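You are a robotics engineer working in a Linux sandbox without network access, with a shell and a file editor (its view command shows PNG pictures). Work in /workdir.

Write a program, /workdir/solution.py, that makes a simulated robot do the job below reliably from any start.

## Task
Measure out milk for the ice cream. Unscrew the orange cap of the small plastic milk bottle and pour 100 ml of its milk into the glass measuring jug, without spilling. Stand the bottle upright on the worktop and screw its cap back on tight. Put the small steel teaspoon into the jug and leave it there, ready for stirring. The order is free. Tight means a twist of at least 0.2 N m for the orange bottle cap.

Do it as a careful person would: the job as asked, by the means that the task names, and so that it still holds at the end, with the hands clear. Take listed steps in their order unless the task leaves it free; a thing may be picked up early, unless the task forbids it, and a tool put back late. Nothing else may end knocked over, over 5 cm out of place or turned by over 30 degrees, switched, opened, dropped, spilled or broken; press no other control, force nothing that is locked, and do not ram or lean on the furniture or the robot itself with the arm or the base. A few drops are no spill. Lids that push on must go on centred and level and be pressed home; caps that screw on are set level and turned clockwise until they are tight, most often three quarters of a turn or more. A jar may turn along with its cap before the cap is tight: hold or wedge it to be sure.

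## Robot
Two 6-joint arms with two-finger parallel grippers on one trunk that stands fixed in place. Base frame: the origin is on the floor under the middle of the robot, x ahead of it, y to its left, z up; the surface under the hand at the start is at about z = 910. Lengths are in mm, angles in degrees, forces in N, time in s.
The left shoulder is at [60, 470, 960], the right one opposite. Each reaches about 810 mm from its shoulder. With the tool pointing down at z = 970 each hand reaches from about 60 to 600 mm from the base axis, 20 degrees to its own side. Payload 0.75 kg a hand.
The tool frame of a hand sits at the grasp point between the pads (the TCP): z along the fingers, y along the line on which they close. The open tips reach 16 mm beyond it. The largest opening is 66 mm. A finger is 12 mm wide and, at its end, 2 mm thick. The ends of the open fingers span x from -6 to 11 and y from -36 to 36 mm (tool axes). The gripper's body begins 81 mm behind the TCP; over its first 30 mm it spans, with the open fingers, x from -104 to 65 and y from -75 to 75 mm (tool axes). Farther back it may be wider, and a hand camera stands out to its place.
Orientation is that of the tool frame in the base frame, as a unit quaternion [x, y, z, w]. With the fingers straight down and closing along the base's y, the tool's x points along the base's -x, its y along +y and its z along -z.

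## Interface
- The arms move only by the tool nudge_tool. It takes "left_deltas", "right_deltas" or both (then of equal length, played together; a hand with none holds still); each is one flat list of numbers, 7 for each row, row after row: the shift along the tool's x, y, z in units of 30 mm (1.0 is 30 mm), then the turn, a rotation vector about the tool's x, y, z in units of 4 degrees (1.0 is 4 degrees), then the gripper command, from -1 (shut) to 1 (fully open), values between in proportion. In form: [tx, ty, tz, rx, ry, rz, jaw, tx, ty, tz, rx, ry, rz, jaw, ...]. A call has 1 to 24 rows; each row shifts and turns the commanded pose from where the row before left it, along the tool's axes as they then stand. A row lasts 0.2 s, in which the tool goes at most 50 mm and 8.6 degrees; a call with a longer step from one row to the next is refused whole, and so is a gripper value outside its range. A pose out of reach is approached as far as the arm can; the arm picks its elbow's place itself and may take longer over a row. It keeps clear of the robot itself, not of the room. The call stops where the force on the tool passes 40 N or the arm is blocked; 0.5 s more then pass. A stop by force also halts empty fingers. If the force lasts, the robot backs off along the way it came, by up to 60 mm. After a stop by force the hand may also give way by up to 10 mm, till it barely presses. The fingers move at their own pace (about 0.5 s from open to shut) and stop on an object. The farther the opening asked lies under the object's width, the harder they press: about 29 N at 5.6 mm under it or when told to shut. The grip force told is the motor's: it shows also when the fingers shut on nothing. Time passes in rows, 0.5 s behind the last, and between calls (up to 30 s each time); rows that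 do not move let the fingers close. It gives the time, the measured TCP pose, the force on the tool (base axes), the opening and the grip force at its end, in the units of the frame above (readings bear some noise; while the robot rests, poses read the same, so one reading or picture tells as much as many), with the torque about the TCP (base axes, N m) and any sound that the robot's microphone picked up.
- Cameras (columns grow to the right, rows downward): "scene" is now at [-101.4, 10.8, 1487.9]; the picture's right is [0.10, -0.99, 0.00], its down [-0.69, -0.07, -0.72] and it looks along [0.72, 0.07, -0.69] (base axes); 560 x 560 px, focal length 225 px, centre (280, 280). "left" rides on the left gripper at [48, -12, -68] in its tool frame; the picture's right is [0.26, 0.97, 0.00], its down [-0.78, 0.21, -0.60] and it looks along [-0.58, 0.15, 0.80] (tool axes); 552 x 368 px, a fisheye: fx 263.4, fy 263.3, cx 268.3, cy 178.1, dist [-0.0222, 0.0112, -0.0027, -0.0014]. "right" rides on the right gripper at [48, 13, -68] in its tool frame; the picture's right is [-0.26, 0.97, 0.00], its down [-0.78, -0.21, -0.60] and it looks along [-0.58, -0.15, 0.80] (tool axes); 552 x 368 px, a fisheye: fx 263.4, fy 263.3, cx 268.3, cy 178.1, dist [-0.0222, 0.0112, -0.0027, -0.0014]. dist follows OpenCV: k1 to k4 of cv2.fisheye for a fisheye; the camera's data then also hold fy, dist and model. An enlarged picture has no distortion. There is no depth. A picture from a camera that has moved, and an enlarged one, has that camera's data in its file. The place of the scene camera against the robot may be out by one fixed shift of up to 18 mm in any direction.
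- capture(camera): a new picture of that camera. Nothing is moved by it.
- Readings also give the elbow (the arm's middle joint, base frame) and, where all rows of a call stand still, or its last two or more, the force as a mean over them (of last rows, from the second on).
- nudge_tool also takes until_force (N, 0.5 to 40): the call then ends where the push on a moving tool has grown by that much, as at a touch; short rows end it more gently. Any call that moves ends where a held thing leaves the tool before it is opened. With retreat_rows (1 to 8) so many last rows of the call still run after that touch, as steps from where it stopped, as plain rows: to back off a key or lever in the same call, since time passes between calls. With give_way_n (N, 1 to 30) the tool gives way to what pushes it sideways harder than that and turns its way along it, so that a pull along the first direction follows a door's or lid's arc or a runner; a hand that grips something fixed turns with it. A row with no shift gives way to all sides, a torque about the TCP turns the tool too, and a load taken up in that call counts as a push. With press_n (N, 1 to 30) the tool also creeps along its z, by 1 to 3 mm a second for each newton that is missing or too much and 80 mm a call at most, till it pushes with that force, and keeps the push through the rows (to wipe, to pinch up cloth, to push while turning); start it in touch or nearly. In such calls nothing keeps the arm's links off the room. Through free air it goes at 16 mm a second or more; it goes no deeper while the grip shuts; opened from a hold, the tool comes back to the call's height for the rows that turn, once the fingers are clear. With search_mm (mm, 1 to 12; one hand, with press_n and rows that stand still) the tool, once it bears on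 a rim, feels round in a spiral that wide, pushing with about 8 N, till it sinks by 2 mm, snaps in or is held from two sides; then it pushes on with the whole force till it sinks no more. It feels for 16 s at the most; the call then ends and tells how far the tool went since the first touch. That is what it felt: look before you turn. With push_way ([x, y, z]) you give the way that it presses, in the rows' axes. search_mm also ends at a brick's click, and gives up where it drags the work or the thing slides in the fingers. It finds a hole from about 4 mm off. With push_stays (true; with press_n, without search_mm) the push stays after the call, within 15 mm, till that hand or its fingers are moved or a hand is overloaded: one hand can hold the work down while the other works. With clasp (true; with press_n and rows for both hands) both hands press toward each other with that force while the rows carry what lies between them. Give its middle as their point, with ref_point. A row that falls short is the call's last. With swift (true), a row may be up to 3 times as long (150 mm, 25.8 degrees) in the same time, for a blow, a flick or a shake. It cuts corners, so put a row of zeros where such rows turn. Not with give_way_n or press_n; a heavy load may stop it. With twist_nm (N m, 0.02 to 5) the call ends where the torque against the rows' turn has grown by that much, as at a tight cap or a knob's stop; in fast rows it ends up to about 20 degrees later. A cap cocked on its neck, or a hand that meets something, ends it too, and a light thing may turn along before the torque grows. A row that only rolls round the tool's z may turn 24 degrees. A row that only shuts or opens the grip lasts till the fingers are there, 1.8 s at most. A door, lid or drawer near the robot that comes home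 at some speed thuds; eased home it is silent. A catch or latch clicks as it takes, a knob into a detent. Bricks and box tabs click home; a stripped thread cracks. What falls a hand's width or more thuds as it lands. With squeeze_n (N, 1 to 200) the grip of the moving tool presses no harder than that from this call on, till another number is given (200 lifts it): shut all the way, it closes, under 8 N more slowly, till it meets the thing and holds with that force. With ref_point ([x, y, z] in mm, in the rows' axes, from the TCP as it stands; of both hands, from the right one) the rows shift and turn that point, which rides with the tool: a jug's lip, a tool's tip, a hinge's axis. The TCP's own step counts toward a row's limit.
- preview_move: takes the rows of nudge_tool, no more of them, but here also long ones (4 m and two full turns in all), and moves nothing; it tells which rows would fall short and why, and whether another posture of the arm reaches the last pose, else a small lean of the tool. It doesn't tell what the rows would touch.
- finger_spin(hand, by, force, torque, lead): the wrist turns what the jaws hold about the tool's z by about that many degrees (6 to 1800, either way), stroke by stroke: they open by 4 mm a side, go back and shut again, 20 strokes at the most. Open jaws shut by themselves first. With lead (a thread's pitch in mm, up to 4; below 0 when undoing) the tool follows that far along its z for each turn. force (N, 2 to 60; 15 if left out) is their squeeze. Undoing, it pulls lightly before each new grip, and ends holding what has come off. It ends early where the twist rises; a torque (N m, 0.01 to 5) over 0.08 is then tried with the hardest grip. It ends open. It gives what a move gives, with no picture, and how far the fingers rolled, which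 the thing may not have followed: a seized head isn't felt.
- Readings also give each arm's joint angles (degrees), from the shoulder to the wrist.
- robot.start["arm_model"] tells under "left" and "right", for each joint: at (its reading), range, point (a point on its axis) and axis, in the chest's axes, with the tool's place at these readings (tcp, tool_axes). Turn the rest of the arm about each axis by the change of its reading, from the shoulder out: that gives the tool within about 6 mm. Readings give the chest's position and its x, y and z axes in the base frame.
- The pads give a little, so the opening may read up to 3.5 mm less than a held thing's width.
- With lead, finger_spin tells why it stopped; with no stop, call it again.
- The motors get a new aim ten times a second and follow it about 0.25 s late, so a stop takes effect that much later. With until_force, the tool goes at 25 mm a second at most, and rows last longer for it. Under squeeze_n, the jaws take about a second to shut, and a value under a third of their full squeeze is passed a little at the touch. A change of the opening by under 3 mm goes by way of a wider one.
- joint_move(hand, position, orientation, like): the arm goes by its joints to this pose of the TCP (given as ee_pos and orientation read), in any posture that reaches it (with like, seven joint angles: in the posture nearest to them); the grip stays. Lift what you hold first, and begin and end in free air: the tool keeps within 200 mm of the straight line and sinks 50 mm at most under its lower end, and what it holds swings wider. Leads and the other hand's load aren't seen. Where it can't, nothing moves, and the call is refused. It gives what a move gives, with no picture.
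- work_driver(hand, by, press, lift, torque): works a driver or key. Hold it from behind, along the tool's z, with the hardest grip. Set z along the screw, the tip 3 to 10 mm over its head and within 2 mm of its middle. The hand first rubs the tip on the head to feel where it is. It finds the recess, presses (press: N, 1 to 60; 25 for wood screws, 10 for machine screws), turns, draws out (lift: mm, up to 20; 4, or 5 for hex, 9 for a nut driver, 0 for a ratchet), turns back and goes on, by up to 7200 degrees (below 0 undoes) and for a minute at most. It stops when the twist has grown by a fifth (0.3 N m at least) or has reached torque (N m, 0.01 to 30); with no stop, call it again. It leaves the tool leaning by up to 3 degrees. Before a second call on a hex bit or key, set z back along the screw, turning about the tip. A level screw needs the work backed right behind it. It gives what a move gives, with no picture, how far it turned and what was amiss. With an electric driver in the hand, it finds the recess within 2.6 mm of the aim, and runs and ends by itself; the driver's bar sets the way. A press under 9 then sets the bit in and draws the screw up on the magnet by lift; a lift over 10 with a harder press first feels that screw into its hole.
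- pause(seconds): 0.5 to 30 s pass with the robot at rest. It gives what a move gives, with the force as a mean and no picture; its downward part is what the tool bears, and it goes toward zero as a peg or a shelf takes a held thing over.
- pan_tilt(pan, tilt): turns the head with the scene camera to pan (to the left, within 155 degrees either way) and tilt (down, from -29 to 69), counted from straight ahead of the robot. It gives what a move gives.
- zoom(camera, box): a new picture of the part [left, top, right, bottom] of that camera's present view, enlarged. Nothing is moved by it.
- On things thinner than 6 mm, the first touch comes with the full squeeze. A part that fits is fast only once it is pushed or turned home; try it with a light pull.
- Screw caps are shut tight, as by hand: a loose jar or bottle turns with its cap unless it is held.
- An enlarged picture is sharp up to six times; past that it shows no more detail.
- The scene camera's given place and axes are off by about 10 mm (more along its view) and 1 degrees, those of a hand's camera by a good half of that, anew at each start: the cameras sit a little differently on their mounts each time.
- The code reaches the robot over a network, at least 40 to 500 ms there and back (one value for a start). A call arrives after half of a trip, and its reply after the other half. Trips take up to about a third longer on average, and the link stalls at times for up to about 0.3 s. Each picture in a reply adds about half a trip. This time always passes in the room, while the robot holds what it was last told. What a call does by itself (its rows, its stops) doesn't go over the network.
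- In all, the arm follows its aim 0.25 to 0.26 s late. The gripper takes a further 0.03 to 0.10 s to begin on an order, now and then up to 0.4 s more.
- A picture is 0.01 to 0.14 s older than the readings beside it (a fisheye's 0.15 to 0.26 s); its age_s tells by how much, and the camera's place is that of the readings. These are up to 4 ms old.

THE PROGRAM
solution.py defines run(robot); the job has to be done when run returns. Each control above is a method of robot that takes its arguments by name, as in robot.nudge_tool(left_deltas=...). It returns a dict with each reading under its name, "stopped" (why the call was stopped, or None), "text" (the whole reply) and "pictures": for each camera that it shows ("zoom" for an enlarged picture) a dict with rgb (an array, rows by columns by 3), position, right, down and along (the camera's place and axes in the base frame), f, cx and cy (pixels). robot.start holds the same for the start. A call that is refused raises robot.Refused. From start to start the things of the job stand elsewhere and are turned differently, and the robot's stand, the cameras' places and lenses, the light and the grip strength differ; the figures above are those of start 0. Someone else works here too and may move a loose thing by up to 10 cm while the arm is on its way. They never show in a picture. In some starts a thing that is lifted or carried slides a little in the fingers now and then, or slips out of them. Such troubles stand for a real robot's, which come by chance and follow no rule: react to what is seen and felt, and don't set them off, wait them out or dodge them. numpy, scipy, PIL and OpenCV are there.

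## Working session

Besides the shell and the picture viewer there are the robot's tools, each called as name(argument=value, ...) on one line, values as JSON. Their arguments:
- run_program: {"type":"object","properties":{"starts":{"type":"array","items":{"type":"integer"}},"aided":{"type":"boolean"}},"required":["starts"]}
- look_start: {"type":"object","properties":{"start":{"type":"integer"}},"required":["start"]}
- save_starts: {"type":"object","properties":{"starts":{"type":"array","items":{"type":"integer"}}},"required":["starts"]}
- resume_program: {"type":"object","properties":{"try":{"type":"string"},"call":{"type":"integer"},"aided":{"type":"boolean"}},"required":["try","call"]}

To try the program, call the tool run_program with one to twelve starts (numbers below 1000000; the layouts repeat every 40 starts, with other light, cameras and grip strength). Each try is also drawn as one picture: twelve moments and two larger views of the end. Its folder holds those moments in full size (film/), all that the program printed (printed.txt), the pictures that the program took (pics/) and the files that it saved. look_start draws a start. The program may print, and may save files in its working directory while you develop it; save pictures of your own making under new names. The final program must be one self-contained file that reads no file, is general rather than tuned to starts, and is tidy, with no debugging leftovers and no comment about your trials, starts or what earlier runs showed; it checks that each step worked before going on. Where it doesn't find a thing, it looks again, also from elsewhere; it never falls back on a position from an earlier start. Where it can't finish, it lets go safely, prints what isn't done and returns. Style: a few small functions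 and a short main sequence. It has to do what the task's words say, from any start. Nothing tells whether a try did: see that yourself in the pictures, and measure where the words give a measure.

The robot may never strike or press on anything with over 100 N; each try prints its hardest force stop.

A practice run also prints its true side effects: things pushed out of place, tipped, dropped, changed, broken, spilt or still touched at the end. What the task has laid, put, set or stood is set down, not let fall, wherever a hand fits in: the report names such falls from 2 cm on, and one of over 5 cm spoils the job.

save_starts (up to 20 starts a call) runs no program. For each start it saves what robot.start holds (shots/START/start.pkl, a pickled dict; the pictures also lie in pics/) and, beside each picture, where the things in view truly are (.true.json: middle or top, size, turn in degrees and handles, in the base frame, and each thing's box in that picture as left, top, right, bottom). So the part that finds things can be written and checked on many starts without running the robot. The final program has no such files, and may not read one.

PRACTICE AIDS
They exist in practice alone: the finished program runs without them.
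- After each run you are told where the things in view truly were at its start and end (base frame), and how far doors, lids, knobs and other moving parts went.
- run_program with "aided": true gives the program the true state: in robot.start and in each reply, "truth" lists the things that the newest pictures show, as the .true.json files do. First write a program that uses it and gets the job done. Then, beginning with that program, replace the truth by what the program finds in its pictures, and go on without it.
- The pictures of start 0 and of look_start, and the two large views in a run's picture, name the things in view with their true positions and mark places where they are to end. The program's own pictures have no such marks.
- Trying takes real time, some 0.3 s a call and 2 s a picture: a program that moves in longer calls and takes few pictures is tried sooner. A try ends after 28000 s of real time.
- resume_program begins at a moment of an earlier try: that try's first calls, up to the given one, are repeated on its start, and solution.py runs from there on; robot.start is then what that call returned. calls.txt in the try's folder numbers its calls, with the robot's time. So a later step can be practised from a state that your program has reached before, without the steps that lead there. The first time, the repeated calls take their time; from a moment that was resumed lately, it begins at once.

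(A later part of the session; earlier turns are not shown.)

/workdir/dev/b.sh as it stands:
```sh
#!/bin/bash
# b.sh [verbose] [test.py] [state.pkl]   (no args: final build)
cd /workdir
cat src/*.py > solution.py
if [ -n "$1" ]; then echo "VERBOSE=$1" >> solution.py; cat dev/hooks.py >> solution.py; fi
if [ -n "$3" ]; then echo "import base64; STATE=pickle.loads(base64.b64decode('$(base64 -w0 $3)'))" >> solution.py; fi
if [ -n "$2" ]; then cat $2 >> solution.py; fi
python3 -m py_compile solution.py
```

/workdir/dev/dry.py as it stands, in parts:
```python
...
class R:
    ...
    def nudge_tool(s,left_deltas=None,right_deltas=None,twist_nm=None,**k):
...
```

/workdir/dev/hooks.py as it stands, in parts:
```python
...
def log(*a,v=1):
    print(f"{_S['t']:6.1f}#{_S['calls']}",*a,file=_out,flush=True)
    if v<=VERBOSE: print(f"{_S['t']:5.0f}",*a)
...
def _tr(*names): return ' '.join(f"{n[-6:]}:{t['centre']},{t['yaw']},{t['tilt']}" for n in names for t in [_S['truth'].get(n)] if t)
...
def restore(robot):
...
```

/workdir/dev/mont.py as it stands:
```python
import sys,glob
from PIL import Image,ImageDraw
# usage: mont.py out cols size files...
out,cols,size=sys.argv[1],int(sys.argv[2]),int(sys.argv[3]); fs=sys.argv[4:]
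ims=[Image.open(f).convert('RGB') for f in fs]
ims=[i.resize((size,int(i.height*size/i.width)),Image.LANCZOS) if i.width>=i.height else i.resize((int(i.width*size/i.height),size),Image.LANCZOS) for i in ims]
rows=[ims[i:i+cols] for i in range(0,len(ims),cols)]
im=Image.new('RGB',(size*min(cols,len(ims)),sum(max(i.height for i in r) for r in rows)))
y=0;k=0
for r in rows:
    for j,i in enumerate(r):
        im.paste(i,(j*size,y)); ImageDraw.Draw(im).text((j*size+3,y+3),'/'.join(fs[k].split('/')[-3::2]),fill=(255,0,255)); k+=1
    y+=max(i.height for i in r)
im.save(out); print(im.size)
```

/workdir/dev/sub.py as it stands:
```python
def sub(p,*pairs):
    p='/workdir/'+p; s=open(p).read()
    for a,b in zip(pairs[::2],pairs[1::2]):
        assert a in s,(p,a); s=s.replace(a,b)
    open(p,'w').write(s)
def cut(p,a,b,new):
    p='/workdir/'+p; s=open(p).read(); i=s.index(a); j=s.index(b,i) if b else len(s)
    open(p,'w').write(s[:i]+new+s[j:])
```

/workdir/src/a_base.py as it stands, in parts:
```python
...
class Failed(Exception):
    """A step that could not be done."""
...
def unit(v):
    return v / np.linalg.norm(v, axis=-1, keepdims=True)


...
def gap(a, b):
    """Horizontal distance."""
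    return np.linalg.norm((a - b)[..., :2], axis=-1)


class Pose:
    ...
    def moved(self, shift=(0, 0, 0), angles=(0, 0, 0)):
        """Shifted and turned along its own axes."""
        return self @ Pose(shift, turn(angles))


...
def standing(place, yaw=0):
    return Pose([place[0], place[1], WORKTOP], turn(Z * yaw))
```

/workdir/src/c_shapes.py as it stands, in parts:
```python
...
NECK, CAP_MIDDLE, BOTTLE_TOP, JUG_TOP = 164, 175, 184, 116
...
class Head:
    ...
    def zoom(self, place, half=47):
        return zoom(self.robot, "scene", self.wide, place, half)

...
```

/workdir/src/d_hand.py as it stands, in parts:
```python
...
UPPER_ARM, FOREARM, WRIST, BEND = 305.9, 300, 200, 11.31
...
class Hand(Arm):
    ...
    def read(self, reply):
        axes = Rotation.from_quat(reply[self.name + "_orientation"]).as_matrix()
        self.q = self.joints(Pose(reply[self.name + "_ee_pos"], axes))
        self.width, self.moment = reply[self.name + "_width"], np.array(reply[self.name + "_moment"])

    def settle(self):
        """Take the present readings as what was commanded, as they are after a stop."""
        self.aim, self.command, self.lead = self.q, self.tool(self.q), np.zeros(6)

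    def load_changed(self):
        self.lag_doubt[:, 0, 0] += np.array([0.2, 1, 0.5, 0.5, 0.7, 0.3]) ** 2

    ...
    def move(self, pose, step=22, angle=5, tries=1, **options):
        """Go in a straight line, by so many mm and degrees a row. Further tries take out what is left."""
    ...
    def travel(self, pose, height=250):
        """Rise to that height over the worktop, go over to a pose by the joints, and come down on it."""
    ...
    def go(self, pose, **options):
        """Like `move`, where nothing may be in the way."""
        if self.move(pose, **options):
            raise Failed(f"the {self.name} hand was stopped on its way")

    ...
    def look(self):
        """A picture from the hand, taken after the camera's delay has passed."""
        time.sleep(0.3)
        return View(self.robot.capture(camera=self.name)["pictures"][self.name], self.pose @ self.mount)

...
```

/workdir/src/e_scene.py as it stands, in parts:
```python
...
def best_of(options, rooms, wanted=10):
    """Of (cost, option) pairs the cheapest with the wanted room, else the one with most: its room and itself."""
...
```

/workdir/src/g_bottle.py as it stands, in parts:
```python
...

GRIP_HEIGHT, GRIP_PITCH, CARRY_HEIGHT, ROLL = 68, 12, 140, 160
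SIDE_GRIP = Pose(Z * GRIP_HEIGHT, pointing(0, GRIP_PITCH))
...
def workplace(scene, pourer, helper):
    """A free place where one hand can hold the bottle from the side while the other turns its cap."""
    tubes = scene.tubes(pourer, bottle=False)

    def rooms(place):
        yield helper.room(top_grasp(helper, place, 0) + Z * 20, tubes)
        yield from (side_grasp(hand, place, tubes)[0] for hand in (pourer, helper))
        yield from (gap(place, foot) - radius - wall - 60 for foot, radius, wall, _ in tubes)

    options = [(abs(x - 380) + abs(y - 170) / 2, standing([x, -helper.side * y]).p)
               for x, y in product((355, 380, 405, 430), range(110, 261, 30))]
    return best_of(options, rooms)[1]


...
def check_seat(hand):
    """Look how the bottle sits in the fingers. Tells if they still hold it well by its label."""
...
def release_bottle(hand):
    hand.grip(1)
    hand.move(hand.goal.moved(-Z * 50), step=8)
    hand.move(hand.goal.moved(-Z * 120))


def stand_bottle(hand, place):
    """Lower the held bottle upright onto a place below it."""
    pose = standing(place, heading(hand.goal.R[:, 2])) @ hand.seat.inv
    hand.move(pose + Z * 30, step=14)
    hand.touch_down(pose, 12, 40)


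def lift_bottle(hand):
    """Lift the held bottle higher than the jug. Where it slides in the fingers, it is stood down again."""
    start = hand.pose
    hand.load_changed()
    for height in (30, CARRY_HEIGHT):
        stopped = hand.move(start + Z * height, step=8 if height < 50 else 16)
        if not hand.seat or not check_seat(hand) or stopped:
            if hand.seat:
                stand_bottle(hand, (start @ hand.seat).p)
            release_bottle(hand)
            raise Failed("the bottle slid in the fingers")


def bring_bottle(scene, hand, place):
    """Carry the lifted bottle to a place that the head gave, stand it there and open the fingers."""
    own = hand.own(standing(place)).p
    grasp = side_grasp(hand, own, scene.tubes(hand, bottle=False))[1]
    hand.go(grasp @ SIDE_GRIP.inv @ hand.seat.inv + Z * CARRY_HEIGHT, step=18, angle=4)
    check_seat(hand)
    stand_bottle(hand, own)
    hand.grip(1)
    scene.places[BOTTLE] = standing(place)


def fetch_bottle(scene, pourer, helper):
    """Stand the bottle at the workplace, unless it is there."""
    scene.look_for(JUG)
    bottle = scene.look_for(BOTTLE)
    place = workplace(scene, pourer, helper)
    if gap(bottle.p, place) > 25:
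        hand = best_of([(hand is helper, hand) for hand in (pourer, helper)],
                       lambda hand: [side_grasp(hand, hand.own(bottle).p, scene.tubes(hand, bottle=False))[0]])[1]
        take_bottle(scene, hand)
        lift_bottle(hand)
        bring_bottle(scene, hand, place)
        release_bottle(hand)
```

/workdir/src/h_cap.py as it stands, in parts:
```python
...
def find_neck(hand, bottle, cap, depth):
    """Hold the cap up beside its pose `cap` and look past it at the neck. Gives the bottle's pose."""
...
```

```bash
cd /workdir
python3 - <<'E'
exec(open('dev/sub.py').read())
sub('src/g_bottle.py',
"GRIP_HEIGHT, GRIP_PITCH, CARRY_HEIGHT, ROLL = 68, 12, 140, 160","GRIP_HEIGHT, GRIP_PITCH, CARRY_HEIGHT, LIFTING_REACH, ROLL = 68, 12, 140, 495, 160",
"""(abs(x - 380) + abs(y - 170) / 2, standing([x, -helper.side * y]).p)
               for x, y in product((355, 380, 405, 430), range(110, 261, 30))]""",
"""(abs(x - 355) + abs(y - 130), standing([x, -helper.side * y]).p)
               for x, y in product((355, 380, 405), range(130, 251, 20))]""",
"""        hand = best_of([(hand is helper, hand) for hand in (pourer, helper)],""",
"""        hand = best_of([(gap(hand.shoulder, bottle.p), hand) for hand in (pourer, helper)],""")
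cut('src/g_bottle.py','def lift_bottle','def bring_bottle','''def lift_bottle(hand):
    """Lift the held bottle higher than the jug, drawing it in where the arm is too far out to bear it.

    If it slides in the fingers, it is stood down again.
    """
    start = hand.pose
    excess = gap(start @ (-Z * WRIST), hand.shoulder) - LIFTING_REACH
    near = start - unit(start.R[:, 2] * [1, 1, 0]) * 1.15 * max(excess, 0)
    hand.load_changed()
    for pose, step in [(start + Z * 30, 8)] + [(near + Z * 40, 8)] * int(excess > 0) + [(near + Z * CARRY_HEIGHT, 14)]:
        stopped = hand.move(pose, step=step)
        if not hand.seat or not check_seat(hand) or stopped:
            if hand.seat:
                stand_bottle(hand, (start @ hand.seat).p)
            release_bottle(hand)
            raise Failed("the bottle could not be lifted safely")


''')
E
dev/b.sh 0 dev/u2.py; time python3 dev/dry.py dev/u2.py "[0,14,39,26,15]" 2>&1 | cut -c1-420
```

```text
0 125 278 {} 
39 125 274 {'jug': '6@stand_spoon'} 
15 151 311 {'jug': '4@lift_bottle', 'bottle': '6@stand_spoon'} 
real	0m17.920s
user	0m17.696s
sys	0m0.121s
```

run_program(starts=[0,14,27], aided=true)

```text
start 0: the program ran to its end; ended at 368 s after 233 calls; force stops 0; side effects: small milk is still touched; small milk/cap is still touched; picture: runs/034_start0/film.png
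truly, at the start (base frame, mm): small milk bottle middle [647.0, -234.0, 1000.0], turned -5.0 degrees; glass measuring jug middle [625.0, 109.0, 968.0], turned -84.0 degrees; quartz worktop top [630.0, -40.0, 910.0], turned -90.0 degrees; teaspoon middle [464.0, 175.0, 917.0], turned -118.0 degrees; steel pot middle [661.0, 466.0, 1000.0], turned -64.0 degrees; orange bottle cap middle [647.0, -234.0, 1085.0], turned -5.0 degrees; top left drawer unit drawer middle [472.0, 622.0, 779.0], slid to 0.0 (shut 0.0, open 475.0)
truly, at the end (base frame, mm): small milk bottle middle [363.0, -125.0, 1000.0], turned 11.0 degrees; glass measuring jug middle [624.0, 108.0, 968.0], turned -86.0 degrees; quartz worktop top [630.0, -40.0, 910.0], turned -90.0 degrees; teaspoon middle [626.0, 78.0, 957.0], turned 119.0 degrees; orange bottle cap middle [365.0, -122.0, 1114.0], turned -25.0 degrees; latex finger cot middle [766.0, 1.0, 916.0], turned -28.0 degrees
truly, parts that move: top left drawer unit drawer slides from 0 (shut) to 475 (open) mm: 0 at the start, 0 to 0 on the way, 0 at the end
  192 fitting [0.7 0.7 4. ] aspoon:[626.0, 78.0, 957.0],119.0,36 ng jug:[624.0, 108.0, 968.0],-86.0,0 bottle:[366.0, -141.0, 1001.0],19.0,1 le cap:[346.0, -151.0, 1129.0],-23.0,1
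Trying again, as the cap caught on the rim.
Trying again, as the cap caught on the rim.
Trying again, as the bottle's neck was not seen.
  368 crew_on,helper,fitting),_tr(*_TN.values()),v=0)
                ~~~~~^^^^^^^^^^^^^^^^^^^^^^^^^
  File "solution.py", line 720, in retry
    return step(*arguments)
  File "solution.py", line 1056, in screw_on
    raise Failed("the cap caught on the rim")
<run_path>.Failed: the cap caught on the rim

start 14: the program ran to its end; ended at 142 s after 111 calls; force stops 3, the hardest at 40 N; side effects: none; picture: runs/034_start14/film.png
truly, at the start (base frame, mm): small milk bottle middle [595.0, 10.0, 1000.0], turned -21.0 degrees; glass measuring jug middle [607.0, 180.0, 968.0], turned -107.0 degrees; quartz worktop top [630.0, 60.0, 910.0], turned -90.0 degrees; teaspoon middle [350.0, 84.0, 917.0], turned 91.0 degrees; steel pot middle [661.0, 566.0, 1000.0], turned -64.0 degrees; top right drawer unit drawer middle [472.0, -606.0, 779.0], slid to 0.0 (shut 0.0, open 475.0)
truly, at the end (base frame, mm): small milk bottle middle [586.0, 9.0, 1000.0], turned 8.0 degrees; glass measuring jug middle [607.0, 178.0, 968.0], turned -109.0 degrees; quartz worktop top [630.0, 60.0, 910.0], turned -90.0 degrees; teaspoon middle [606.0, 153.0, 957.0], turned 136.0 degrees; orange bottle cap middle [586.0, 9.0, 1085.0], turned 8.0 degrees; latex finger cot middle [766.0, 101.0, 916.0], turned -28.0 degrees; sealed sugar pouch middle [843.0, -103.0, 1033.0], turned -132.0 degrees
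truly, parts that move: top right drawer unit drawer slides from 0 (shut) to 475 (open) mm: 0 at the start, 0 to 0 on the way, 0 at the end; right base cupboard door turns from 0 (shut) to 108 (open) degrees: 0 at the start, 0 to 0 on the way, 0 at the end
Trying again, as the hand did not see the teaspoon.
  107 STOPPED stopped in row 3 (right hand): the force on the tool passed its limit at 40 N (the readings are from after the
Trying again, as the bottle could not be lifted safely.
Trying again, as the bottle was not where it had been.
  135 STOPPED stopped in row 1 (left hand): the force on the tool passed its limit at 40 N (the readings are from after the 
Trying again, as the left hand was stopped on its way.
  142 STOPPED stopped in row 3 (left hand): the force on the tool passed its limit at 40 N (the readings are from after the 
  142 e_bottle
    hand.go(grasp.moved(-Z * back), tries=3 if back < 100 else 1)
    ~~~~~~~^^^^^^^^^^^^^^^^^^^^^^^^^^^^^^^^^^^^^^^^^^^^^^^^^^^^^^
  File "solution.py", line 574, in go
    raise Failed(f"the {self.name} hand was stopped on its way")
<run_path>.Failed: the left hand was stopped on its way

start 27: the program ran to its end; ended at 439 s after 240 calls; force stops 0; side effects: none; picture: runs/034_start27/film.png
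truly, at the start (base frame, mm): small milk bottle middle [653.0, -325.0, 1000.0], turned 140.0 degrees; glass measuring jug middle [645.0, -82.0, 968.0], turned 92.0 degrees; quartz worktop top [630.0, -240.0, 910.0], turned -90.0 degrees; teaspoon middle [339.0, -199.0, 917.0], turned -65.0 degrees; kitchen scale tare button middle [524.0, 580.0, 929.0], slid to -0.0 (shut 0.0, open 2.0); orange bottle cap middle [653.0, -325.0, 1085.0], turned 140.0 degrees; steel pot middle [661.0, 266.0, 1000.0], turned -64.0 degrees; short wooden spoon middle [610.0, 512.0, 918.0], turned 0.0 degrees; top left drawer unit drawer middle [472.0, 422.0, 779.0], slid to 0.0 (shut 0.0, open 475.0); kitchen scale middle [610.0, 635.0, 919.0], turned -90.0 degrees
truly, at the end (base frame, mm): small milk bottle middle [348.0, 115.0, 1000.0], turned 166.0 degrees; glass measuring jug middle [644.0, -83.0, 968.0], turned 90.0 degrees; quartz worktop top [630.0, -240.0, 910.0], turned -90.0 degrees; teaspoon middle [650.0, -58.0, 957.0], turned -157.0 degrees; orange bottle cap middle [348.0, 115.0, 1085.0], turned -142.0 degrees; steel pot middle [661.0, 266.0, 1000.0], turned -64.0 degrees; short wooden spoon middle [610.0, 512.0, 918.0], turned 0.0 degrees; black pot trivet middle [620.0, 350.0, 919.0], turned -90.0 degrees; top left drawer unit drawer middle [472.0, 422.0, 779.0], slid to 0.0 (shut 0.0, open 475.0); kitchen scale middle [610.0, 635.0, 919.0], turned -90.0 degrees
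truly, parts that move: kitchen scale tare button slides from 0 (shut) to 2 (open) mm: -0 at the start, -0 to -0 on the way, -0 at the end; top left drawer unit drawer slides from 0 (shut) to 475 (open) mm: 0 at the start, 0 to 0 on the way, 0 at the end; left base cupboard door turns from 0 (shut) to 108 (open) degrees: 0 at the start, 0 to 0 on the way, 0 at the end
  216 fitting [-0.7  0.8  4.8] aspoon:[650.0, -58.0, 957.0],-156.0,37 ng jug:[644.0, -83.0, 968.0],90.0,0 bottle:[357.0, 133.0, 1000.0],-158.0,0 le cap:[348.0, 158.0, 1127.0],163.0,0
Trying again, as the cap caught on the rim.
  411 STOPPED stopped in row 23 (left hand): the torque grew by the amount asked; the commanded pose is now the measured one
  412 screw ('stopped in row 23 (left hand): the torque grew by the amount asked; the commanded pose is now the measured one', np.float64(271.29180103193016), np.float64(0.49)) aspoon:[650.0, -58.0, 957.0],-157.0,36 ng jug:[644.0, -83.0, 968.0],90.0,0 bottle:[362.0, 125.0, 1000.0],-159.0,1 le cap:[362.0, 126.0, 1085.0],-108.0,1
```

```bash
cd /workdir && sed -n '/MARK m1/,$p' runs/034_start0/log.txt | grep -v "^ *File\|^    " | sed 's/ M=\[[^]]*\]//; s/  */ /g' | cut -c1-190 | awk '!/fit held_bottle/' | head -110
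```

```text
 201.9#139 MARK m1 139
 203.5#140 l p=[ 371.5 -145.8 977.5] dp=[ -0.7 -1.2 -30.1] dR=[ 2.3 1.3 -0. ] q=[ 71 41 72 -104 31 115] F=[-0.3, -2.0, -13.3] w=58.6
 203.5#141 l seat True 58.6 (array([ 4.1, -0. , 67.9]), array([-0.1, 0.8, 0. ])) bottle:[366.0, -140.0, 1002.0],19.0,2
 205.6#142 l p=[ 356.7 -131.3 1012.2] dp=[-0.1 -0.2 -5.3] dR=[ 0.4 -0.1 -0. ] q=[ 72 35 78 -106 33 117] F=[9.6, -23.3, -10.0] w=58.6
 205.6#143 l seat True 58.6 (array([ 4. , -0.1, 67.6]), array([0. , 1.5, 0. ])) bottle:[350.0, -124.0, 1036.0],19.0,1
 208.6#144 l p=[ 354.5 -130.9 1116.8] dp=[-2.3 0.2 -0.7] dR=[ 0.1 -0. 0.1] q=[ 73 29 68 -79 33 86] F=[2.2, -3.8, -12.2] w=58.6
 208.6#145 l seat True 58.6 (array([ 3.6, -0.2, 67.2]), array([-0.1, 1.6, 0. ])) bottle:[347.0, -124.0, 1141.0],19.0,1
 208.6#146 find jug 0.78 [611.3 81.2 910. ] r[ -0. -0. -85.8] ng jug:[624.0, 108.0, 968.0],-86.0,0
 215.6#147 l p=[ 597.9 223.2 1135.5] dp=[-5.5 1.8 20.3] dR=[-1.6 -1.5 -0.1] q=[ 39 18 80 -82 51 96] F=[-15.1, 12.8, -7.8] w=57.4
 215.6#148 l seat True 57.4 (array([ 9.4, 0.3, 76. ]), array([-0.6, 1.6, 0. ])) bottle:[584.0, 226.0, 1149.0],68.0,2
 215.6#148 pour 11.335228146508342 aspoon:[626.0, 78.0, 957.0],119.0,36 ng jug:[624.0, 108.0, 968.0],-86.0,0 bottle:[584.0, 226.0, 1149.0],68.0,2 le cap:[285.0, -461.0, 1153.0],132.0,3
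 219.1#149 l p=[ 609.6 219.1 1112.4] dp=[-0.1 -0.1 3.3] dR=[-0.6 0. 0.1] q=[ 41 26 74 -83 59 67] F=[-14.3, 14.1, -7.0] w=57.4
 221.6#150 l p=[ 610. 216.8 1095.7] dp=[-0.2 0.2 0.5] dR=[-0.4 -0.1 0.2] q=[ 42 30 73 -88 65 48] F=[-15.7, 14.7, -5.4] w=57.4
 221.6#151 find jug 0.71 [611. 81.2 910.2] r[ -0. -0. -85.7] ng jug:[624.0, 108.0, 968.0],-86.0,0
 224.4#152 l p=[ 610.5 215.7 1091.8] dp=[ 0.2 -0.1 0.2] dR=[-0.1 0.1 0.2] q=[ 42 31 72 -91 67 39] F=[-12.7, 13.2, -3.7] w=57.4
 228.1#154 tilt 66 bottle:[600.0, 207.0, 1096.0],42.0,66
 231.0#155 l p=[ 609.6 217.3 1090.3] dp=[-0.6 0.6 -5.4] dR=[-0.4 0.8 -0.1] q=[ 42 30 73 -87 64 49] F=[11.5, -11.7, -7.3] w=57.4
 237.6#158 l p=[ 611.2 216.6 1092.5] dp=[0.8 1. 1.4] dR=[ 0. -0.1 0.1] q=[ 42 32 72 -92 67 37] F=[-13.3, 13.5, -4.2] w=57.4
 241.3#160 tilt 69 bottle:[601.0, 208.0, 1096.0],39.0,69
 243.8#161 l p=[ 610.4 215.4 1091.5] dp=[ 0.2 -1.1 -2.5] dR=[-0.3 0.2 -0.3] q=[ 42 30 73 -89 65 47] F=[18.0, -18.7, -4.4] w=57.4
 250.6#164 l p=[ 611.2 215.7 1092.4] dp=[0.8 0.2 1.6] dR=[-0.2 0. -0. ] q=[ 42 32 72 -92 67 35] F=[-12.1, 12.1, -4.0] w=57.4
 254.3#166 tilt 72 bottle:[601.0, 210.0, 1094.0],38.0,72
 257.1#167 l p=[ 610.3 215.7 1091.8] dp=[ 0. -0.5 -0.4] dR=[-0. 0.2 -0. ] q=[ 42 31 73 -89 66 44] F=[15.0, -15.0, -6.0] w=57.4
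 263.9#170 l p=[ 610.9 215. 1090.4] dp=[ 0.5 -0.4 -0.2] dR=[ 0.2 -0.1 0. ] q=[ 43 32 72 -93 68 33] F=[-14.3, 15.0, -3.8] w=57.4
 267.6#172 tilt 74 bottle:[600.0, 209.0, 1092.0],36.0,74
 270.2#173 l p=[ 610. 215.5 1092.4] dp=[-0.3 -0.6 0.4] dR=[-0.2 0.1 0.2] q=[ 42 31 72 -90 66 43] F=[17.5, -17.8, -6.2] w=57.4
 276.9#176 l p=[ 610.8 216.4 1090.4] dp=[0.4 1. 0.2] dR=[-0. -0. 0.] q=[ 42 32 73 -94 68 32] F=[-11.5, 12.1, -3.6] w=57.4
 280.6#178 tilt 76 bottle:[600.0, 211.0, 1092.0],33.0,76
 283.2#179 l p=[ 609.8 216. 1092. ] dp=[-0.5 0. 0.2] dR=[ 0. -0.1 0.1] q=[ 42 31 73 -91 66 41] F=[5.9, -6.9, -9.8] w=57.4
 289.8#182 l p=[ 610.5 215.1 1091.2] dp=[ 0.1 -0.2 1.2] dR=[-0.2 -0.2 -0. ] q=[ 43 32 73 -94 68 31] F=[-6.0, 6.8, -0.8] w=57.4
 293.5#184 tilt 78 bottle:[600.0, 210.0, 1092.0],31.0,77
 296.2#185 l p=[ 610.7 216.4 1092.1] dp=[0.3 0.6 0.5] dR=[-0.2 -0. 0. ] q=[ 42 31 73 -91 66 40] F=[7.8, -8.2, -9.6] w=57.4
 303.4#188 l p=[ 608.4 219.3 1109.2] dp=[-1.2 0.1 0.2] dR=[ 0. -0.2 0.1] q=[ 41 26 75 -84 59 68] F=[16.6, -16.9, -3.7] w=57.4
 306.1#189 l p=[ 608.2 223.8 1124.4] dp=[-0.7 0.6 0.5] dR=[-0. -0. 0.1] q=[ 39 21 78 -81 50 94] F=[16.5, -16.0, -1.8] w=57.4
 311.6#190 l p=[ 373.9 -135.3 1121.8] dp=[-0.7 0.5 -4.1] dR=[ 1. -0.4 -0.2] q=[ 71 31 61 -68 33 74] F=[-7.2, 21.2, -5.0] w=57.4
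 311.6#191 l seat False 57.4 (array([ 9.1, -0. , 82.3]), array([-0.3, 1.7, 0. ])) bottle:[362.0, -126.0, 1130.0],13.0,2
 315.0#192 l p=[ 373.4 -138.9 1022.2] dp=[-0.8 -3. -0.1] dR=[-0.3 0. -0.4] q=[ 71 36 72 -97 30 108] F=[0.1, -2.6, 3.0] w=57.3
 316.1#193 l p=[ 373.9 -135.5 1004.4] dp=[-0.3 0.5 0.1] dR=[ 0.3 -0.1 -0. ] q=[ 71 37 74 -101 31 112] F=[1.6, -1.5, 2.4] w=57.3
 317.0#194 l p=[ 373.8 -135.5 999.4] dp=[-0.4 0.4 0. ] dR=[ 0.2 -0.3 -0.1] q=[ 71 37 75 -103 31 115] F=[1.6, -2.2, 3.3] w=57.3
 317.9#195 l p=[ 374.1 -136.4 997.7] dp=[-0.1 -0.5 3.4] dR=[-0.2 -0.5 -0.2] q=[ 71 38 75 -105 31 116] F=[0.4, -2.3, 5.1] w=57.3
 318.7#196 l p=[ 374.1 -136.3 997.7] dp=[-0.1 -0.3 8.4] dR=[-0.4 -0.8 -0.1] q=[ 71 38 75 -106 31 117] F=[1.2, -1.7, 6.6] w=57.3
 319.6#197 l touch True [-0.1 -0.5 5.4]
 321.1#198 l grip 1 66.0
 322.6#199 l grip -1 57.3
 322.6#200 l seat False 57.3 (array([11.3, -0.1, 87.4]), array([-0.1, 1.7, -0.1])) bottle:[363.0, -125.0, 1000.0],11.0,0
 322.6#200 closed False
 322.6#200 MARK m2 200
 330.9#202 r p=[ 361.2 -161.4 1158.4] dp=[ 2.3 0.6 -1.6] dR=[-0.6 -0.4 -0.3] q=[ 47 23 39 1 121 -159] F=[-14.6, -15.3, -14.6] w=38.4
 331.9#203 r p=[ 363. -159.4 1127.2] dp=[ 4.2 2.6 -9.7] dR=[-1.4 0.3 -0.1] q=[ 47 20 50 1 114 -159] F=[16.8, 17.2, 11.8] w=38.4
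 332.8#204 r p=[ 362.8 -159.4 1126.7] dp=[ 4. 2.6 -10.2] dR=[-1.4 0.3 -0.1] q=[ 47 20 50 1 114 -159] F=[16.5, 16.8, 12.6] w=38.4
 333.8#205 r p=[ 358.5 -162.1 1135.9] dp=[-0.3 -0.1 -1. ] dR=[-0.3 0.2 0.1] q=[ 47 19 50 2 114 -159] F=[14.6, 16.8, 11.7] w=38.4
 333.8#206 fit held_cap_shape 0.8 [ 357.7 -163.3 953.6] r[ -0.5 0. -41.6] d [-0.3 -0.2 -0.2]
 333.8#206 r capseat 38.4 [ 0. -0.3 7.3] le cap:[346.0, -152.0, 1127.0],-25.0,1 bottle:[363.0, -125.0, 1000.0],11.0,0
 333.8#207 fit neck_shape 0.51 [ 376.2 -135.8 912.8] r[-0. -0. -0.] d [-0.2 2.1 -0. ]
 336.9#208 r p=[ 377.9 -134.2 1122.4] dp=[ 0.8 0.4 -0.6] dR=[ 0.5 -0.1 -0. ] q=[ 47 27 40 2 115 -158] F=[-15.9, -18.1, -14.9] w=38.4
 338.0#209 r p=[ 376.9 -134.1 1114.7] dp=[-0.1 0.6 -0.3] dR=[ 0.1 0.3 -0.2] q=[ 47 26 43 2 114 -158] F=[20.1, 19.4, 14.6] w=38.4
 340.1#210 r p=[ 374.6 -135.3 1109.9] dp=[-2.5 -0.6 13.9] dR=[ 1.6 -1.2 -0.2] q=[ 48 22 50 2 109 -157] F=[14.6, 16.6, 19.2] w=38.4
 341.8#211 r p=[ 377.4 -133.1 1124. ] dp=[0.3 1.6 0. ] dR=[ 0.1 -0. -0.3] q=[ 48 28 38 2 117 -157] F=[-15.7, -18.7, -14.8] w=38.4
 343.1#212 r p=[ 358.5 -162.7 1137.7] dp=[-0.6 -0.8 0.6] dR=[-0. 0.1 0.1] q=[ 47 19 50 2 114 -159] F=[15.8, 17.9, 14.4] w=38.4
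 344.2#213 r p=[ 358.3 -163.1 1137.7] dp=[-0.8 -1.2 0.5] dR=[ 0.2 0.3 -0.1] q=[ 46 18 50 2 114 -159] F=[15.7, 18.1, 12.8] w=38.4
 344.2#214 fit held_cap_shape 0.86 [ 357. -163.3 955.4] r[ -0.1 0.3 -41.8] d [-0.2 -0.4 0. ]
 344.2#214 r capseat 38.4 [-0.3 0. 7.3] le cap:[346.0, -153.0, 1128.0],-26.0,1 bottle:[363.0, -125.0, 1000.0],11.0,0
 344.2#215 fit neck_shape 0.66 [ 376.2 -135.5 912.8] r[-0. -0. -0.] d [-0.2 2.4 -0. ]
 347.4#216 r p=[ 376.7 -133.8 1122.9] dp=[-0.4 0.1 -0.1] dR=[ 0.2 0.2 -0.1] q=[ 47 27 39 2 116 -158] F=[-15.2, -18.3, -15.4] w=38.4
 348.4#217 r p=[ 376.4 -132.5 1113.6] dp=[-0.7 1.4 -1.3] dR=[0. 0.3 0. ] q=[ 48 26 43 2 114 -158] F=[19.1, 20.0, 13.8] w=38.4
 349.3#218 r p=[ 375.8 -133.4 1114.3] dp=[-1.3 0.5 -0.7] dR=[0. 0.2 0.3] q=[ 48 26 43 2 114 -158] F=[18.7, 19.3, 13.8] w=38.4
 350.2#219 r p=[ 377.1 -133.2 1114.7] dp=[-0. 0.7 -0.3] dR=[-0. -0.2 0.3] q=[ 48 26 43 2 114 -158] F=[-16.0, -16.4, -13.5] w=38.4
 352.3#220 r p=[ 375.2 -135.3 1109.6] dp=[-2. -1.4 13.7] dR=[ 1.4 -1.5 0.3] q=[ 48 22 50 2 109 -158] F=[15.8, 17.3, 20.3] w=38.4
 354.0#221 r p=[ 377.2 -132.9 1123.6] dp=[ 0.1 1. -0.4] dR=[ 0. -0.2 0.3] q=[ 48 27 39 2 117 -158] F=[-16.1, -18.6, -14.0] w=38.4
 355.3#222 r p=[ 359.6 -161.6 1137.2] dp=[ 0.3 -0.2 0. ] dR=[-0.2 -0.1 -0.1] q=[ 47 19 50 2 114 -158] F=[15.8, 17.6, 13.1] w=38.4
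 355.3#223 fit held_cap_shape 0.82 [ 360. -162.9 955.2] r[ -0.3 -0.3 -41.8] d [-0.7 -0.3 -0.7]
 355.3#223 r capseat 38.4 [-0.1 0. 7. ] le cap:[347.0, -151.0, 1127.0],-26.0,1 bottle:[363.0, -125.0, 1000.0],11.0,0
 355.3#224 fit neck_shape 0.18 [ 384.4 -140. 912.8] r[ 0. -0. -0.] d [ 0.6 -0.6 0. ]
 357.7#225 r p=[ 358.7 -162.6 1136.1] dp=[-0.3 -1. -0.8] dR=[-0.2 -0. -0.1] q=[ 47 19 51 2 114 -159] F=[16.5, 18.5, 12.6] w=38.4
 358.6#226 r p=[ 359.5 -161.7 1137.7] dp=[ 0.5 -0.2 0.8] dR=[ 0.1 -0.2 -0.1] q=[ 47 19 50 2 114 -159] F=[-14.0, -14.4, -14.2] w=38.4
 358.6#227 fit held_cap_shape 0.91 [ 360. -162.1 955.6] r[ -0.1 -0.2 -41.8] d [-0. 0.1 0.9]
 358.6#227 r capseat 38.4 [-0.1 -0.1 7.1] le cap:[347.0, -151.0, 1127.0],-26.0,1 bottle:[363.0, -125.0, 1000.0],11.0,0
 358.6#228 fit neck_shape 0.72 [ 376. -135.5 912.8] r[-0. -0. -0.] d [-0.4 2.3 -0. ]
 361.8#229 r p=[ 376.8 -134.1 1122.9] dp=[-0. 0.1 0. ] dR=[ 0.1 -0.2 -0.2] q=[ 48 27 40 2 116 -158] F=[-16.0, -17.1, -14.8] w=38.4
 363.1#230 r p=[ 377. -133.2 1115.3] dp=[0.2 1.1 0.4] dR=[ 0.2 0.1 -0.1] q=[ 47 26 43 2 114 -158] F=[19.6, 20.0, 14.6] w=38.4
 363.9#231 r p=[ 376.2 -134.3 1114.9] dp=[-0.6 -0. 0.1] dR=[ 0.2 -0.2 0.1] q=[ 48 25 44 2 113 -158] F=[18.8, 20.9, 12.7] w=38.4
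 366.1#232 r p=[ 375. -135.7 1105.3] dp=[-1.8 -1.5 9.5] dR=[ 0.6 -0.8 0.3] q=[ 48 23 50 2 109 -158] F=[11.7, 10.9, 8.4] w=38.4
 367.7#233 r p=[ 377.8 -133.1 1123.8] dp=[ 1. 1.1 -0.1] dR=[-0.2 -0.2 0.2] q=[ 48 28 38 2 117 -158] F=[-17.1, -17.7, -14.9] w=38.4
 367.7#233 Traceback (most recent call last):
<run_path>.Failed: the cap caught on the rim

 367.7#233 crew_on,helper,fitting),_tr(*_TN.values()),v=0)
<run_path>.Failed: the cap caught on the rim
```

```bash
cd /workdir && cat > dev/u3.py <<'E'
def test(robot):
    S=restore(robot); scene=S['scene']; h=scene.hands[1]; fitting=S['fitting']
    h.travel((fitting.cap@h.seat.inv).moved([-25,0,-38]))
    bottle=find_neck(h,fitting.bottle,fitting.cap,0.01)
    seated=(fitting.cap+(bottle.p-fitting.bottle.p))@h.seat.inv
    def st(tag):
        v=h.look(); log(tag,h.pose.p-seated.p,_S['last']['right_force'],_tr('orange bottle cap','small milk bottle'),v=0); return v
    for d in ([1,1],[-2,2],[-3,-3]):
        p=seated+[*d,0]
        h.go(p+Z*24,step=10); h.go(p+Z*16,step=4,tries=3); v=st('above'); zoom(robot,'right',v,bottle@(Z*NECK),80)
        r=robot.nudge_tool(right_deltas=[0,0,0,0,0,0,-1]*3,press_n=6,search_mm=5); h.read(r); h.settle(); st('search')
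        h.go(p+Z*24,step=4)
E
dev/b.sh 0 dev/u3.py runs/034_start0/m2.pkl
```

```text
(no output)
```

resume_program(try="034_start0", call=200, aided=true)

```text
start 0: the program ran to its end; ended at 332 s after 7 calls; force stops 0; side effects: small milk is still touched; small milk/cap is still touched; picture: runs/035_start0/film.png
truly, at the start (base frame, mm): small milk bottle middle [647.0, -234.0, 1000.0], turned -5.0 degrees; glass measuring jug middle [625.0, 109.0, 968.0], turned -84.0 degrees; quartz worktop top [630.0, -40.0, 910.0], turned -90.0 degrees; teaspoon middle [464.0, 175.0, 917.0], turned -118.0 degrees; steel pot middle [661.0, 466.0, 1000.0], turned -64.0 degrees; orange bottle cap middle [647.0, -234.0, 1085.0], turned -5.0 degrees; top left drawer unit drawer middle [472.0, 622.0, 779.0], slid to 0.0 (shut 0.0, open 475.0)
truly, at the end (base frame, mm): small milk bottle middle [357.0, -119.0, 1000.0], turned 31.0 degrees; glass measuring jug middle [624.0, 109.0, 968.0], turned -85.0 degrees; quartz worktop top [630.0, -40.0, 910.0], turned -90.0 degrees; teaspoon middle [628.0, 79.0, 957.0], turned 119.0 degrees; orange bottle cap middle [345.0, -152.0, 1129.0], turned -31.0 degrees; latex finger cot middle [766.0, 1.0, 916.0], turned -28.0 degrees
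truly, parts that move: top left drawer unit drawer slides from 0 (shut) to 475 (open) mm: 0 at the start, 0 to 0 on the way, 0 at the end
  330 ))
         ~~~~~~~~~~~~~~~~~~~~~~~~~~~~~~~^^^^^^^^^^^^
  File "solution.py", line 1170, in test
    bottle=find_neck(h,fitting.bottle,fitting.cap,0.01)
  File "solution.py", line 1000, in find_neck
    raise Failed("the bottle's neck was not seen")
<run_path>.Failed: the bottle's neck was not seen
```

```bash
cd /workdir && ls runs/035_start0/*.jpg runs/034_start0/*neck*.jpg runs/034_start27/*neck*.jpg; python3 dev/mont.py /tmp/a.png 4 370 runs/034_start0/*neck*.jpg runs/035_start0/*neck*.jpg runs/035_start0/*held_cap*.jpg runs/034_start27/*neck*.jpg
```

```text
runs/034_start0/f136_neck_shape.jpg
runs/034_start0/f207_neck_shape.jpg
runs/034_start0/f215_neck_shape.jpg
runs/034_start0/f224_neck_shape.jpg
runs/034_start0/f228_neck_shape.jpg
runs/034_start27/f137_neck_shape.jpg
runs/034_start27/f209_neck_shape.jpg
runs/034_start27/f219_neck_shape.jpg
runs/035_start0/f006_held_cap_shape.jpg
runs/035_start0/f007_neck_shape.jpg
(1480, 1110)
```

View /tmp/a.png

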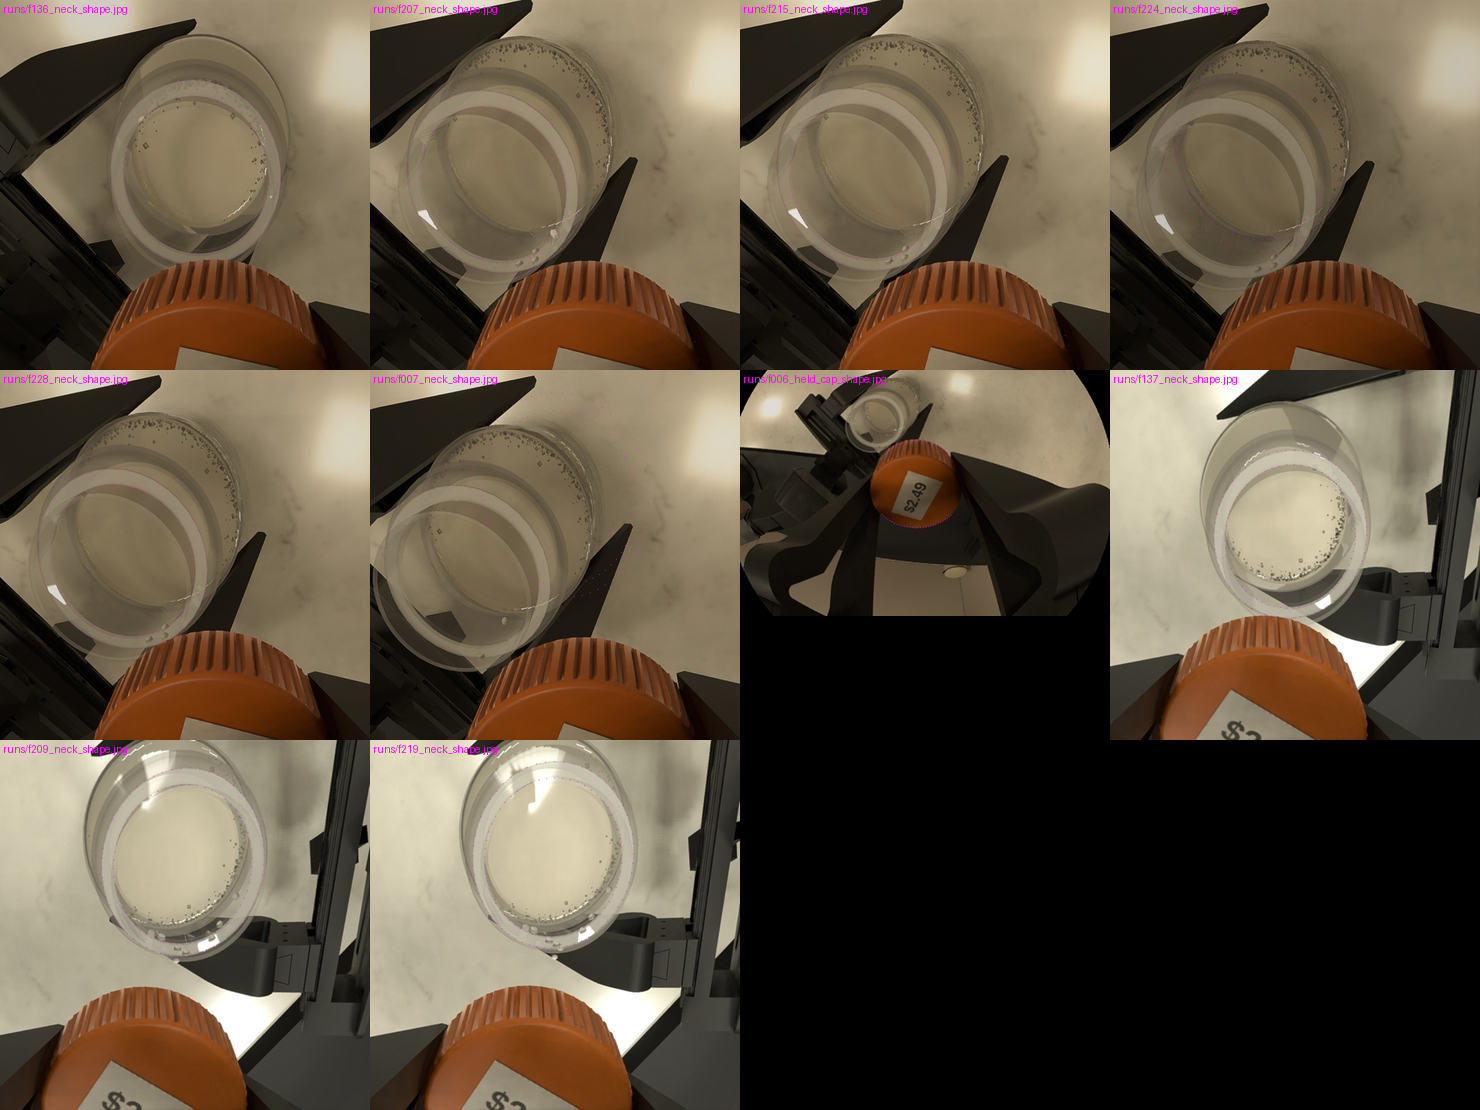

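```bash
cd /workdir && f(){ sed 's/ M=\[[^]]*\]//; s/  */ /g; s/array//g' | cut -c1-170; }; grep -A1 "neck_shape" runs/034_start27/log.txt | head -2 | f; sed -n '/closed/,$p' runs/034_start27/log.txt | grep -v "held_\|find" | f | head -32
```

```text
 216.2#137 fit neck_shape 0.76 [357.2 143.9 914.2] r[ 0. 0. -0.] d [0.8 0.3 4.2]
 216.2#137 fitting [-0.7 0.8 4.8] aspoon:[650.0, -58.0, 957.0],-156.0,37 ng jug:[644.0, -83.0, 968.0],90.0,0 bottle:[357.0, 133.0, 1000.0],-158.0,0 le cap:[348.0, 158.0, 
 359.4#203 closed True
 359.4#203 MARK m2 203
 365.1#204 l p=[ 345.8 165.5 1155.4] dp=[-2.1 -3.9 -4.6] dR=[ 0.3 0.4 -0.4] q=[ 47 18 48 2 114 159] F=[-15.9, 17.5, -18.5] w=38.6
 366.4#205 l p=[ 347.1 164.2 1131.6] dp=[-0.8 -5.3 -6.1] dR=[ 0.5 0.6 -0.2] q=[ 47 16 56 2 108 159] F=[16.5, -16.8, 13.5] w=38.6
 367.5#206 l p=[ 347. 164.2 1131.1] dp=[-0.9 -5.2 -6.6] dR=[ 0.5 0.6 -0.3] q=[ 47 16 56 2 108 159] F=[14.3, -16.2, 13.2] w=38.6
 368.8#207 l p=[ 349.6 170.8 1135.4] dp=[ 1.7 1.4 -2.2] dR=[0.1 0.5 0.2] q=[ 46 15 56 2 108 158] F=[9.2, -10.6, 3.7] w=38.6
 368.8#208 l capseat 38.6 [1.2 0.3 5.6] le cap:[350.0, 159.0, 1125.0],163.0,1 bottle:[362.0, 125.0, 1000.0],-159.0,0
 368.8#209 fit neck_shape 0.74 [363.2 134.9 914.2] r[0. 0. 0.] d [-0.1 0.1 -0. ]
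 372.8#210 l p=[ 363.8 136.6 1123.8] dp=[ 0.5 -0.6 0.2] dR=[-0.1 0.1 0.3] q=[ 48 23 46 2 110 160] F=[-16.6, 19.8, -16.5] w=38.6
 374.1#211 l p=[ 362.4 137. 1115.9] dp=[-0.9 -0.2 0.2] dR=[0. 0.1 0.3] q=[ 48 22 50 2 108 160] F=[19.7, -20.2, 14.1] w=38.6
 375.1#212 l p=[ 362.2 137. 1115.8] dp=[-1.1 -0.3 0.1] dR=[0. 0.1 0.2] q=[ 48 22 50 2 108 160] F=[13.8, -16.8, 10.9] w=38.6
 376.1#213 l p=[ 362. 136.9 1115.8] dp=[-1.3 -0.4 0.1] dR=[-0.2 0.2 -0.1] q=[ 48 22 50 2 107 160] F=[13.7, -15.8, 11.0] w=38.6
 378.4#214 l p=[ 360.8 138.7 1110.1] dp=[-2.5 1.4 13.4] dR=[-1.4 -1.1 -0.1] q=[ 48 19 55 2 103 160] F=[15.0, -16.7, 19.8] w=38.6
 380.3#215 l p=[ 362.1 137.5 1126.2] dp=[-1.2 0.3 1.6] dR=[ 0. -0. -0.3] q=[ 48 23 46 2 110 160] F=[-15.9, 18.5, -16.0] w=38.6
 382.0#216 l p=[ 344.4 167.5 1139.5] dp=[-3.5 -1.8 1.9] dR=[ 0.1 0. -0.4] q=[ 47 15 56 2 109 159] F=[14.7, -18.7, 14.3] w=38.6
 383.2#217 l p=[ 346.1 169.8 1138.7] dp=[-1.9 0.5 1.1] dR=[ 0.1 0. -0.2] q=[ 47 15 56 2 108 158] F=[15.1, -16.1, 13.1] w=38.6
 383.2#218 l capseat 38.6 [1.1 0.3 5.7] le cap:[346.0, 158.0, 1128.0],163.0,1 bottle:[362.0, 125.0, 1000.0],-159.0,0
 383.2#219 fit neck_shape 0.67 [363.1 135.3 914.2] r[ 0. 0. -0.] d [-0.2 0.4 -0. ]
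 386.9#220 l p=[ 363.7 138.1 1123.9] dp=[0.4 0.5 0.2] dR=[ 0.2 0.2 -0.1] q=[ 48 23 46 2 110 160] F=[-16.4, 19.2, -16.8] w=38.6
 388.4#221 l p=[ 363.6 137.8 1114.3] dp=[ 0.4 0.2 -1.4] dR=[ 0. 0.1 -0.2] q=[ 48 22 50 2 107 160] F=[18.1, -20.3, 13.9] w=38.6
 389.4#222 l p=[ 363.3 138.5 1116.3] dp=[0. 0.9 0.6] dR=[ 0.1 0.1 -0.2] q=[ 48 22 50 2 108 160] F=[-2.5, 4.5, -10.8] w=38.6
 390.5#223 l p=[ 363.4 137.9 1115.1] dp=[ 0.2 0.3 -0.6] dR=[-0.1 -0.1 -0.2] q=[ 48 22 50 2 107 160] F=[17.8, -19.7, 14.3] w=38.6
 392.8#224 l p=[ 363.4 137.1 1098.8] dp=[ 0.2 -0.5 2.1] dR=[-0.1 -0.2 0.4] q=[ 48 21 56 2 103 160] F=[17.4, -19.0, 13.3] w=38.6
 410.8#227 STOPPED stopped in row 23 (left hand): the torque grew by the amount asked; the commanded pose is now the measured one
 410.8#227 l p=[ 362. 134.9 1096. ] dp=[0. 0. 0.] dR=[0. 0. 0.] q=[ 49 21 56 2 102 -111] F=[7.8, -6.5, 8.6] w=38.6
 412.5#228 screw ('stopped in row 23 (left hand): the torque grew by the amount asked; the commanded pose is now the measured one', np.float64(271.29180103193016), np.flo
 414.1#229 l grip 1 65.6
 416.1#230 l p=[ 360.2 136.5 1140.3] dp=[-1.8 1.6 4.3] dR=[-0.6 -0.4 0.2] q=[ 49 24 42 2 113 -111] F=[-17.5, 20.3, -18.7] w=65.6
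 417.3#231 l p=[ 353.6 143.8 1153.6] dp=[ 0.8 -1.3 -4. ] dR=[0.5 0.5 0.2] q=[ 49 25 38 2 117 -111] F=[1.4, -1.1, -5.7] w=65.6
 424.1#233 l p=[ 294.3 472.6 1162. ] dp=[-5.7 2.6 2. ] dR=[-0.8 -1.2 0.2] q=[ -1 -21 93 3 106 -1] F=[10.2, -0.6, 11.8] w=65.6
 425.8#234 r grip 1 66.2
 428.0#235 r p=[ 334.3 103.7 1006.7] dp=[-2.1 1.1 14.2] dR=[ 1.1 -0.6 0.3] q=[ 74 29 89 -111 36 124] F=[8.3, 19.9, -4.6] w=66.2
```

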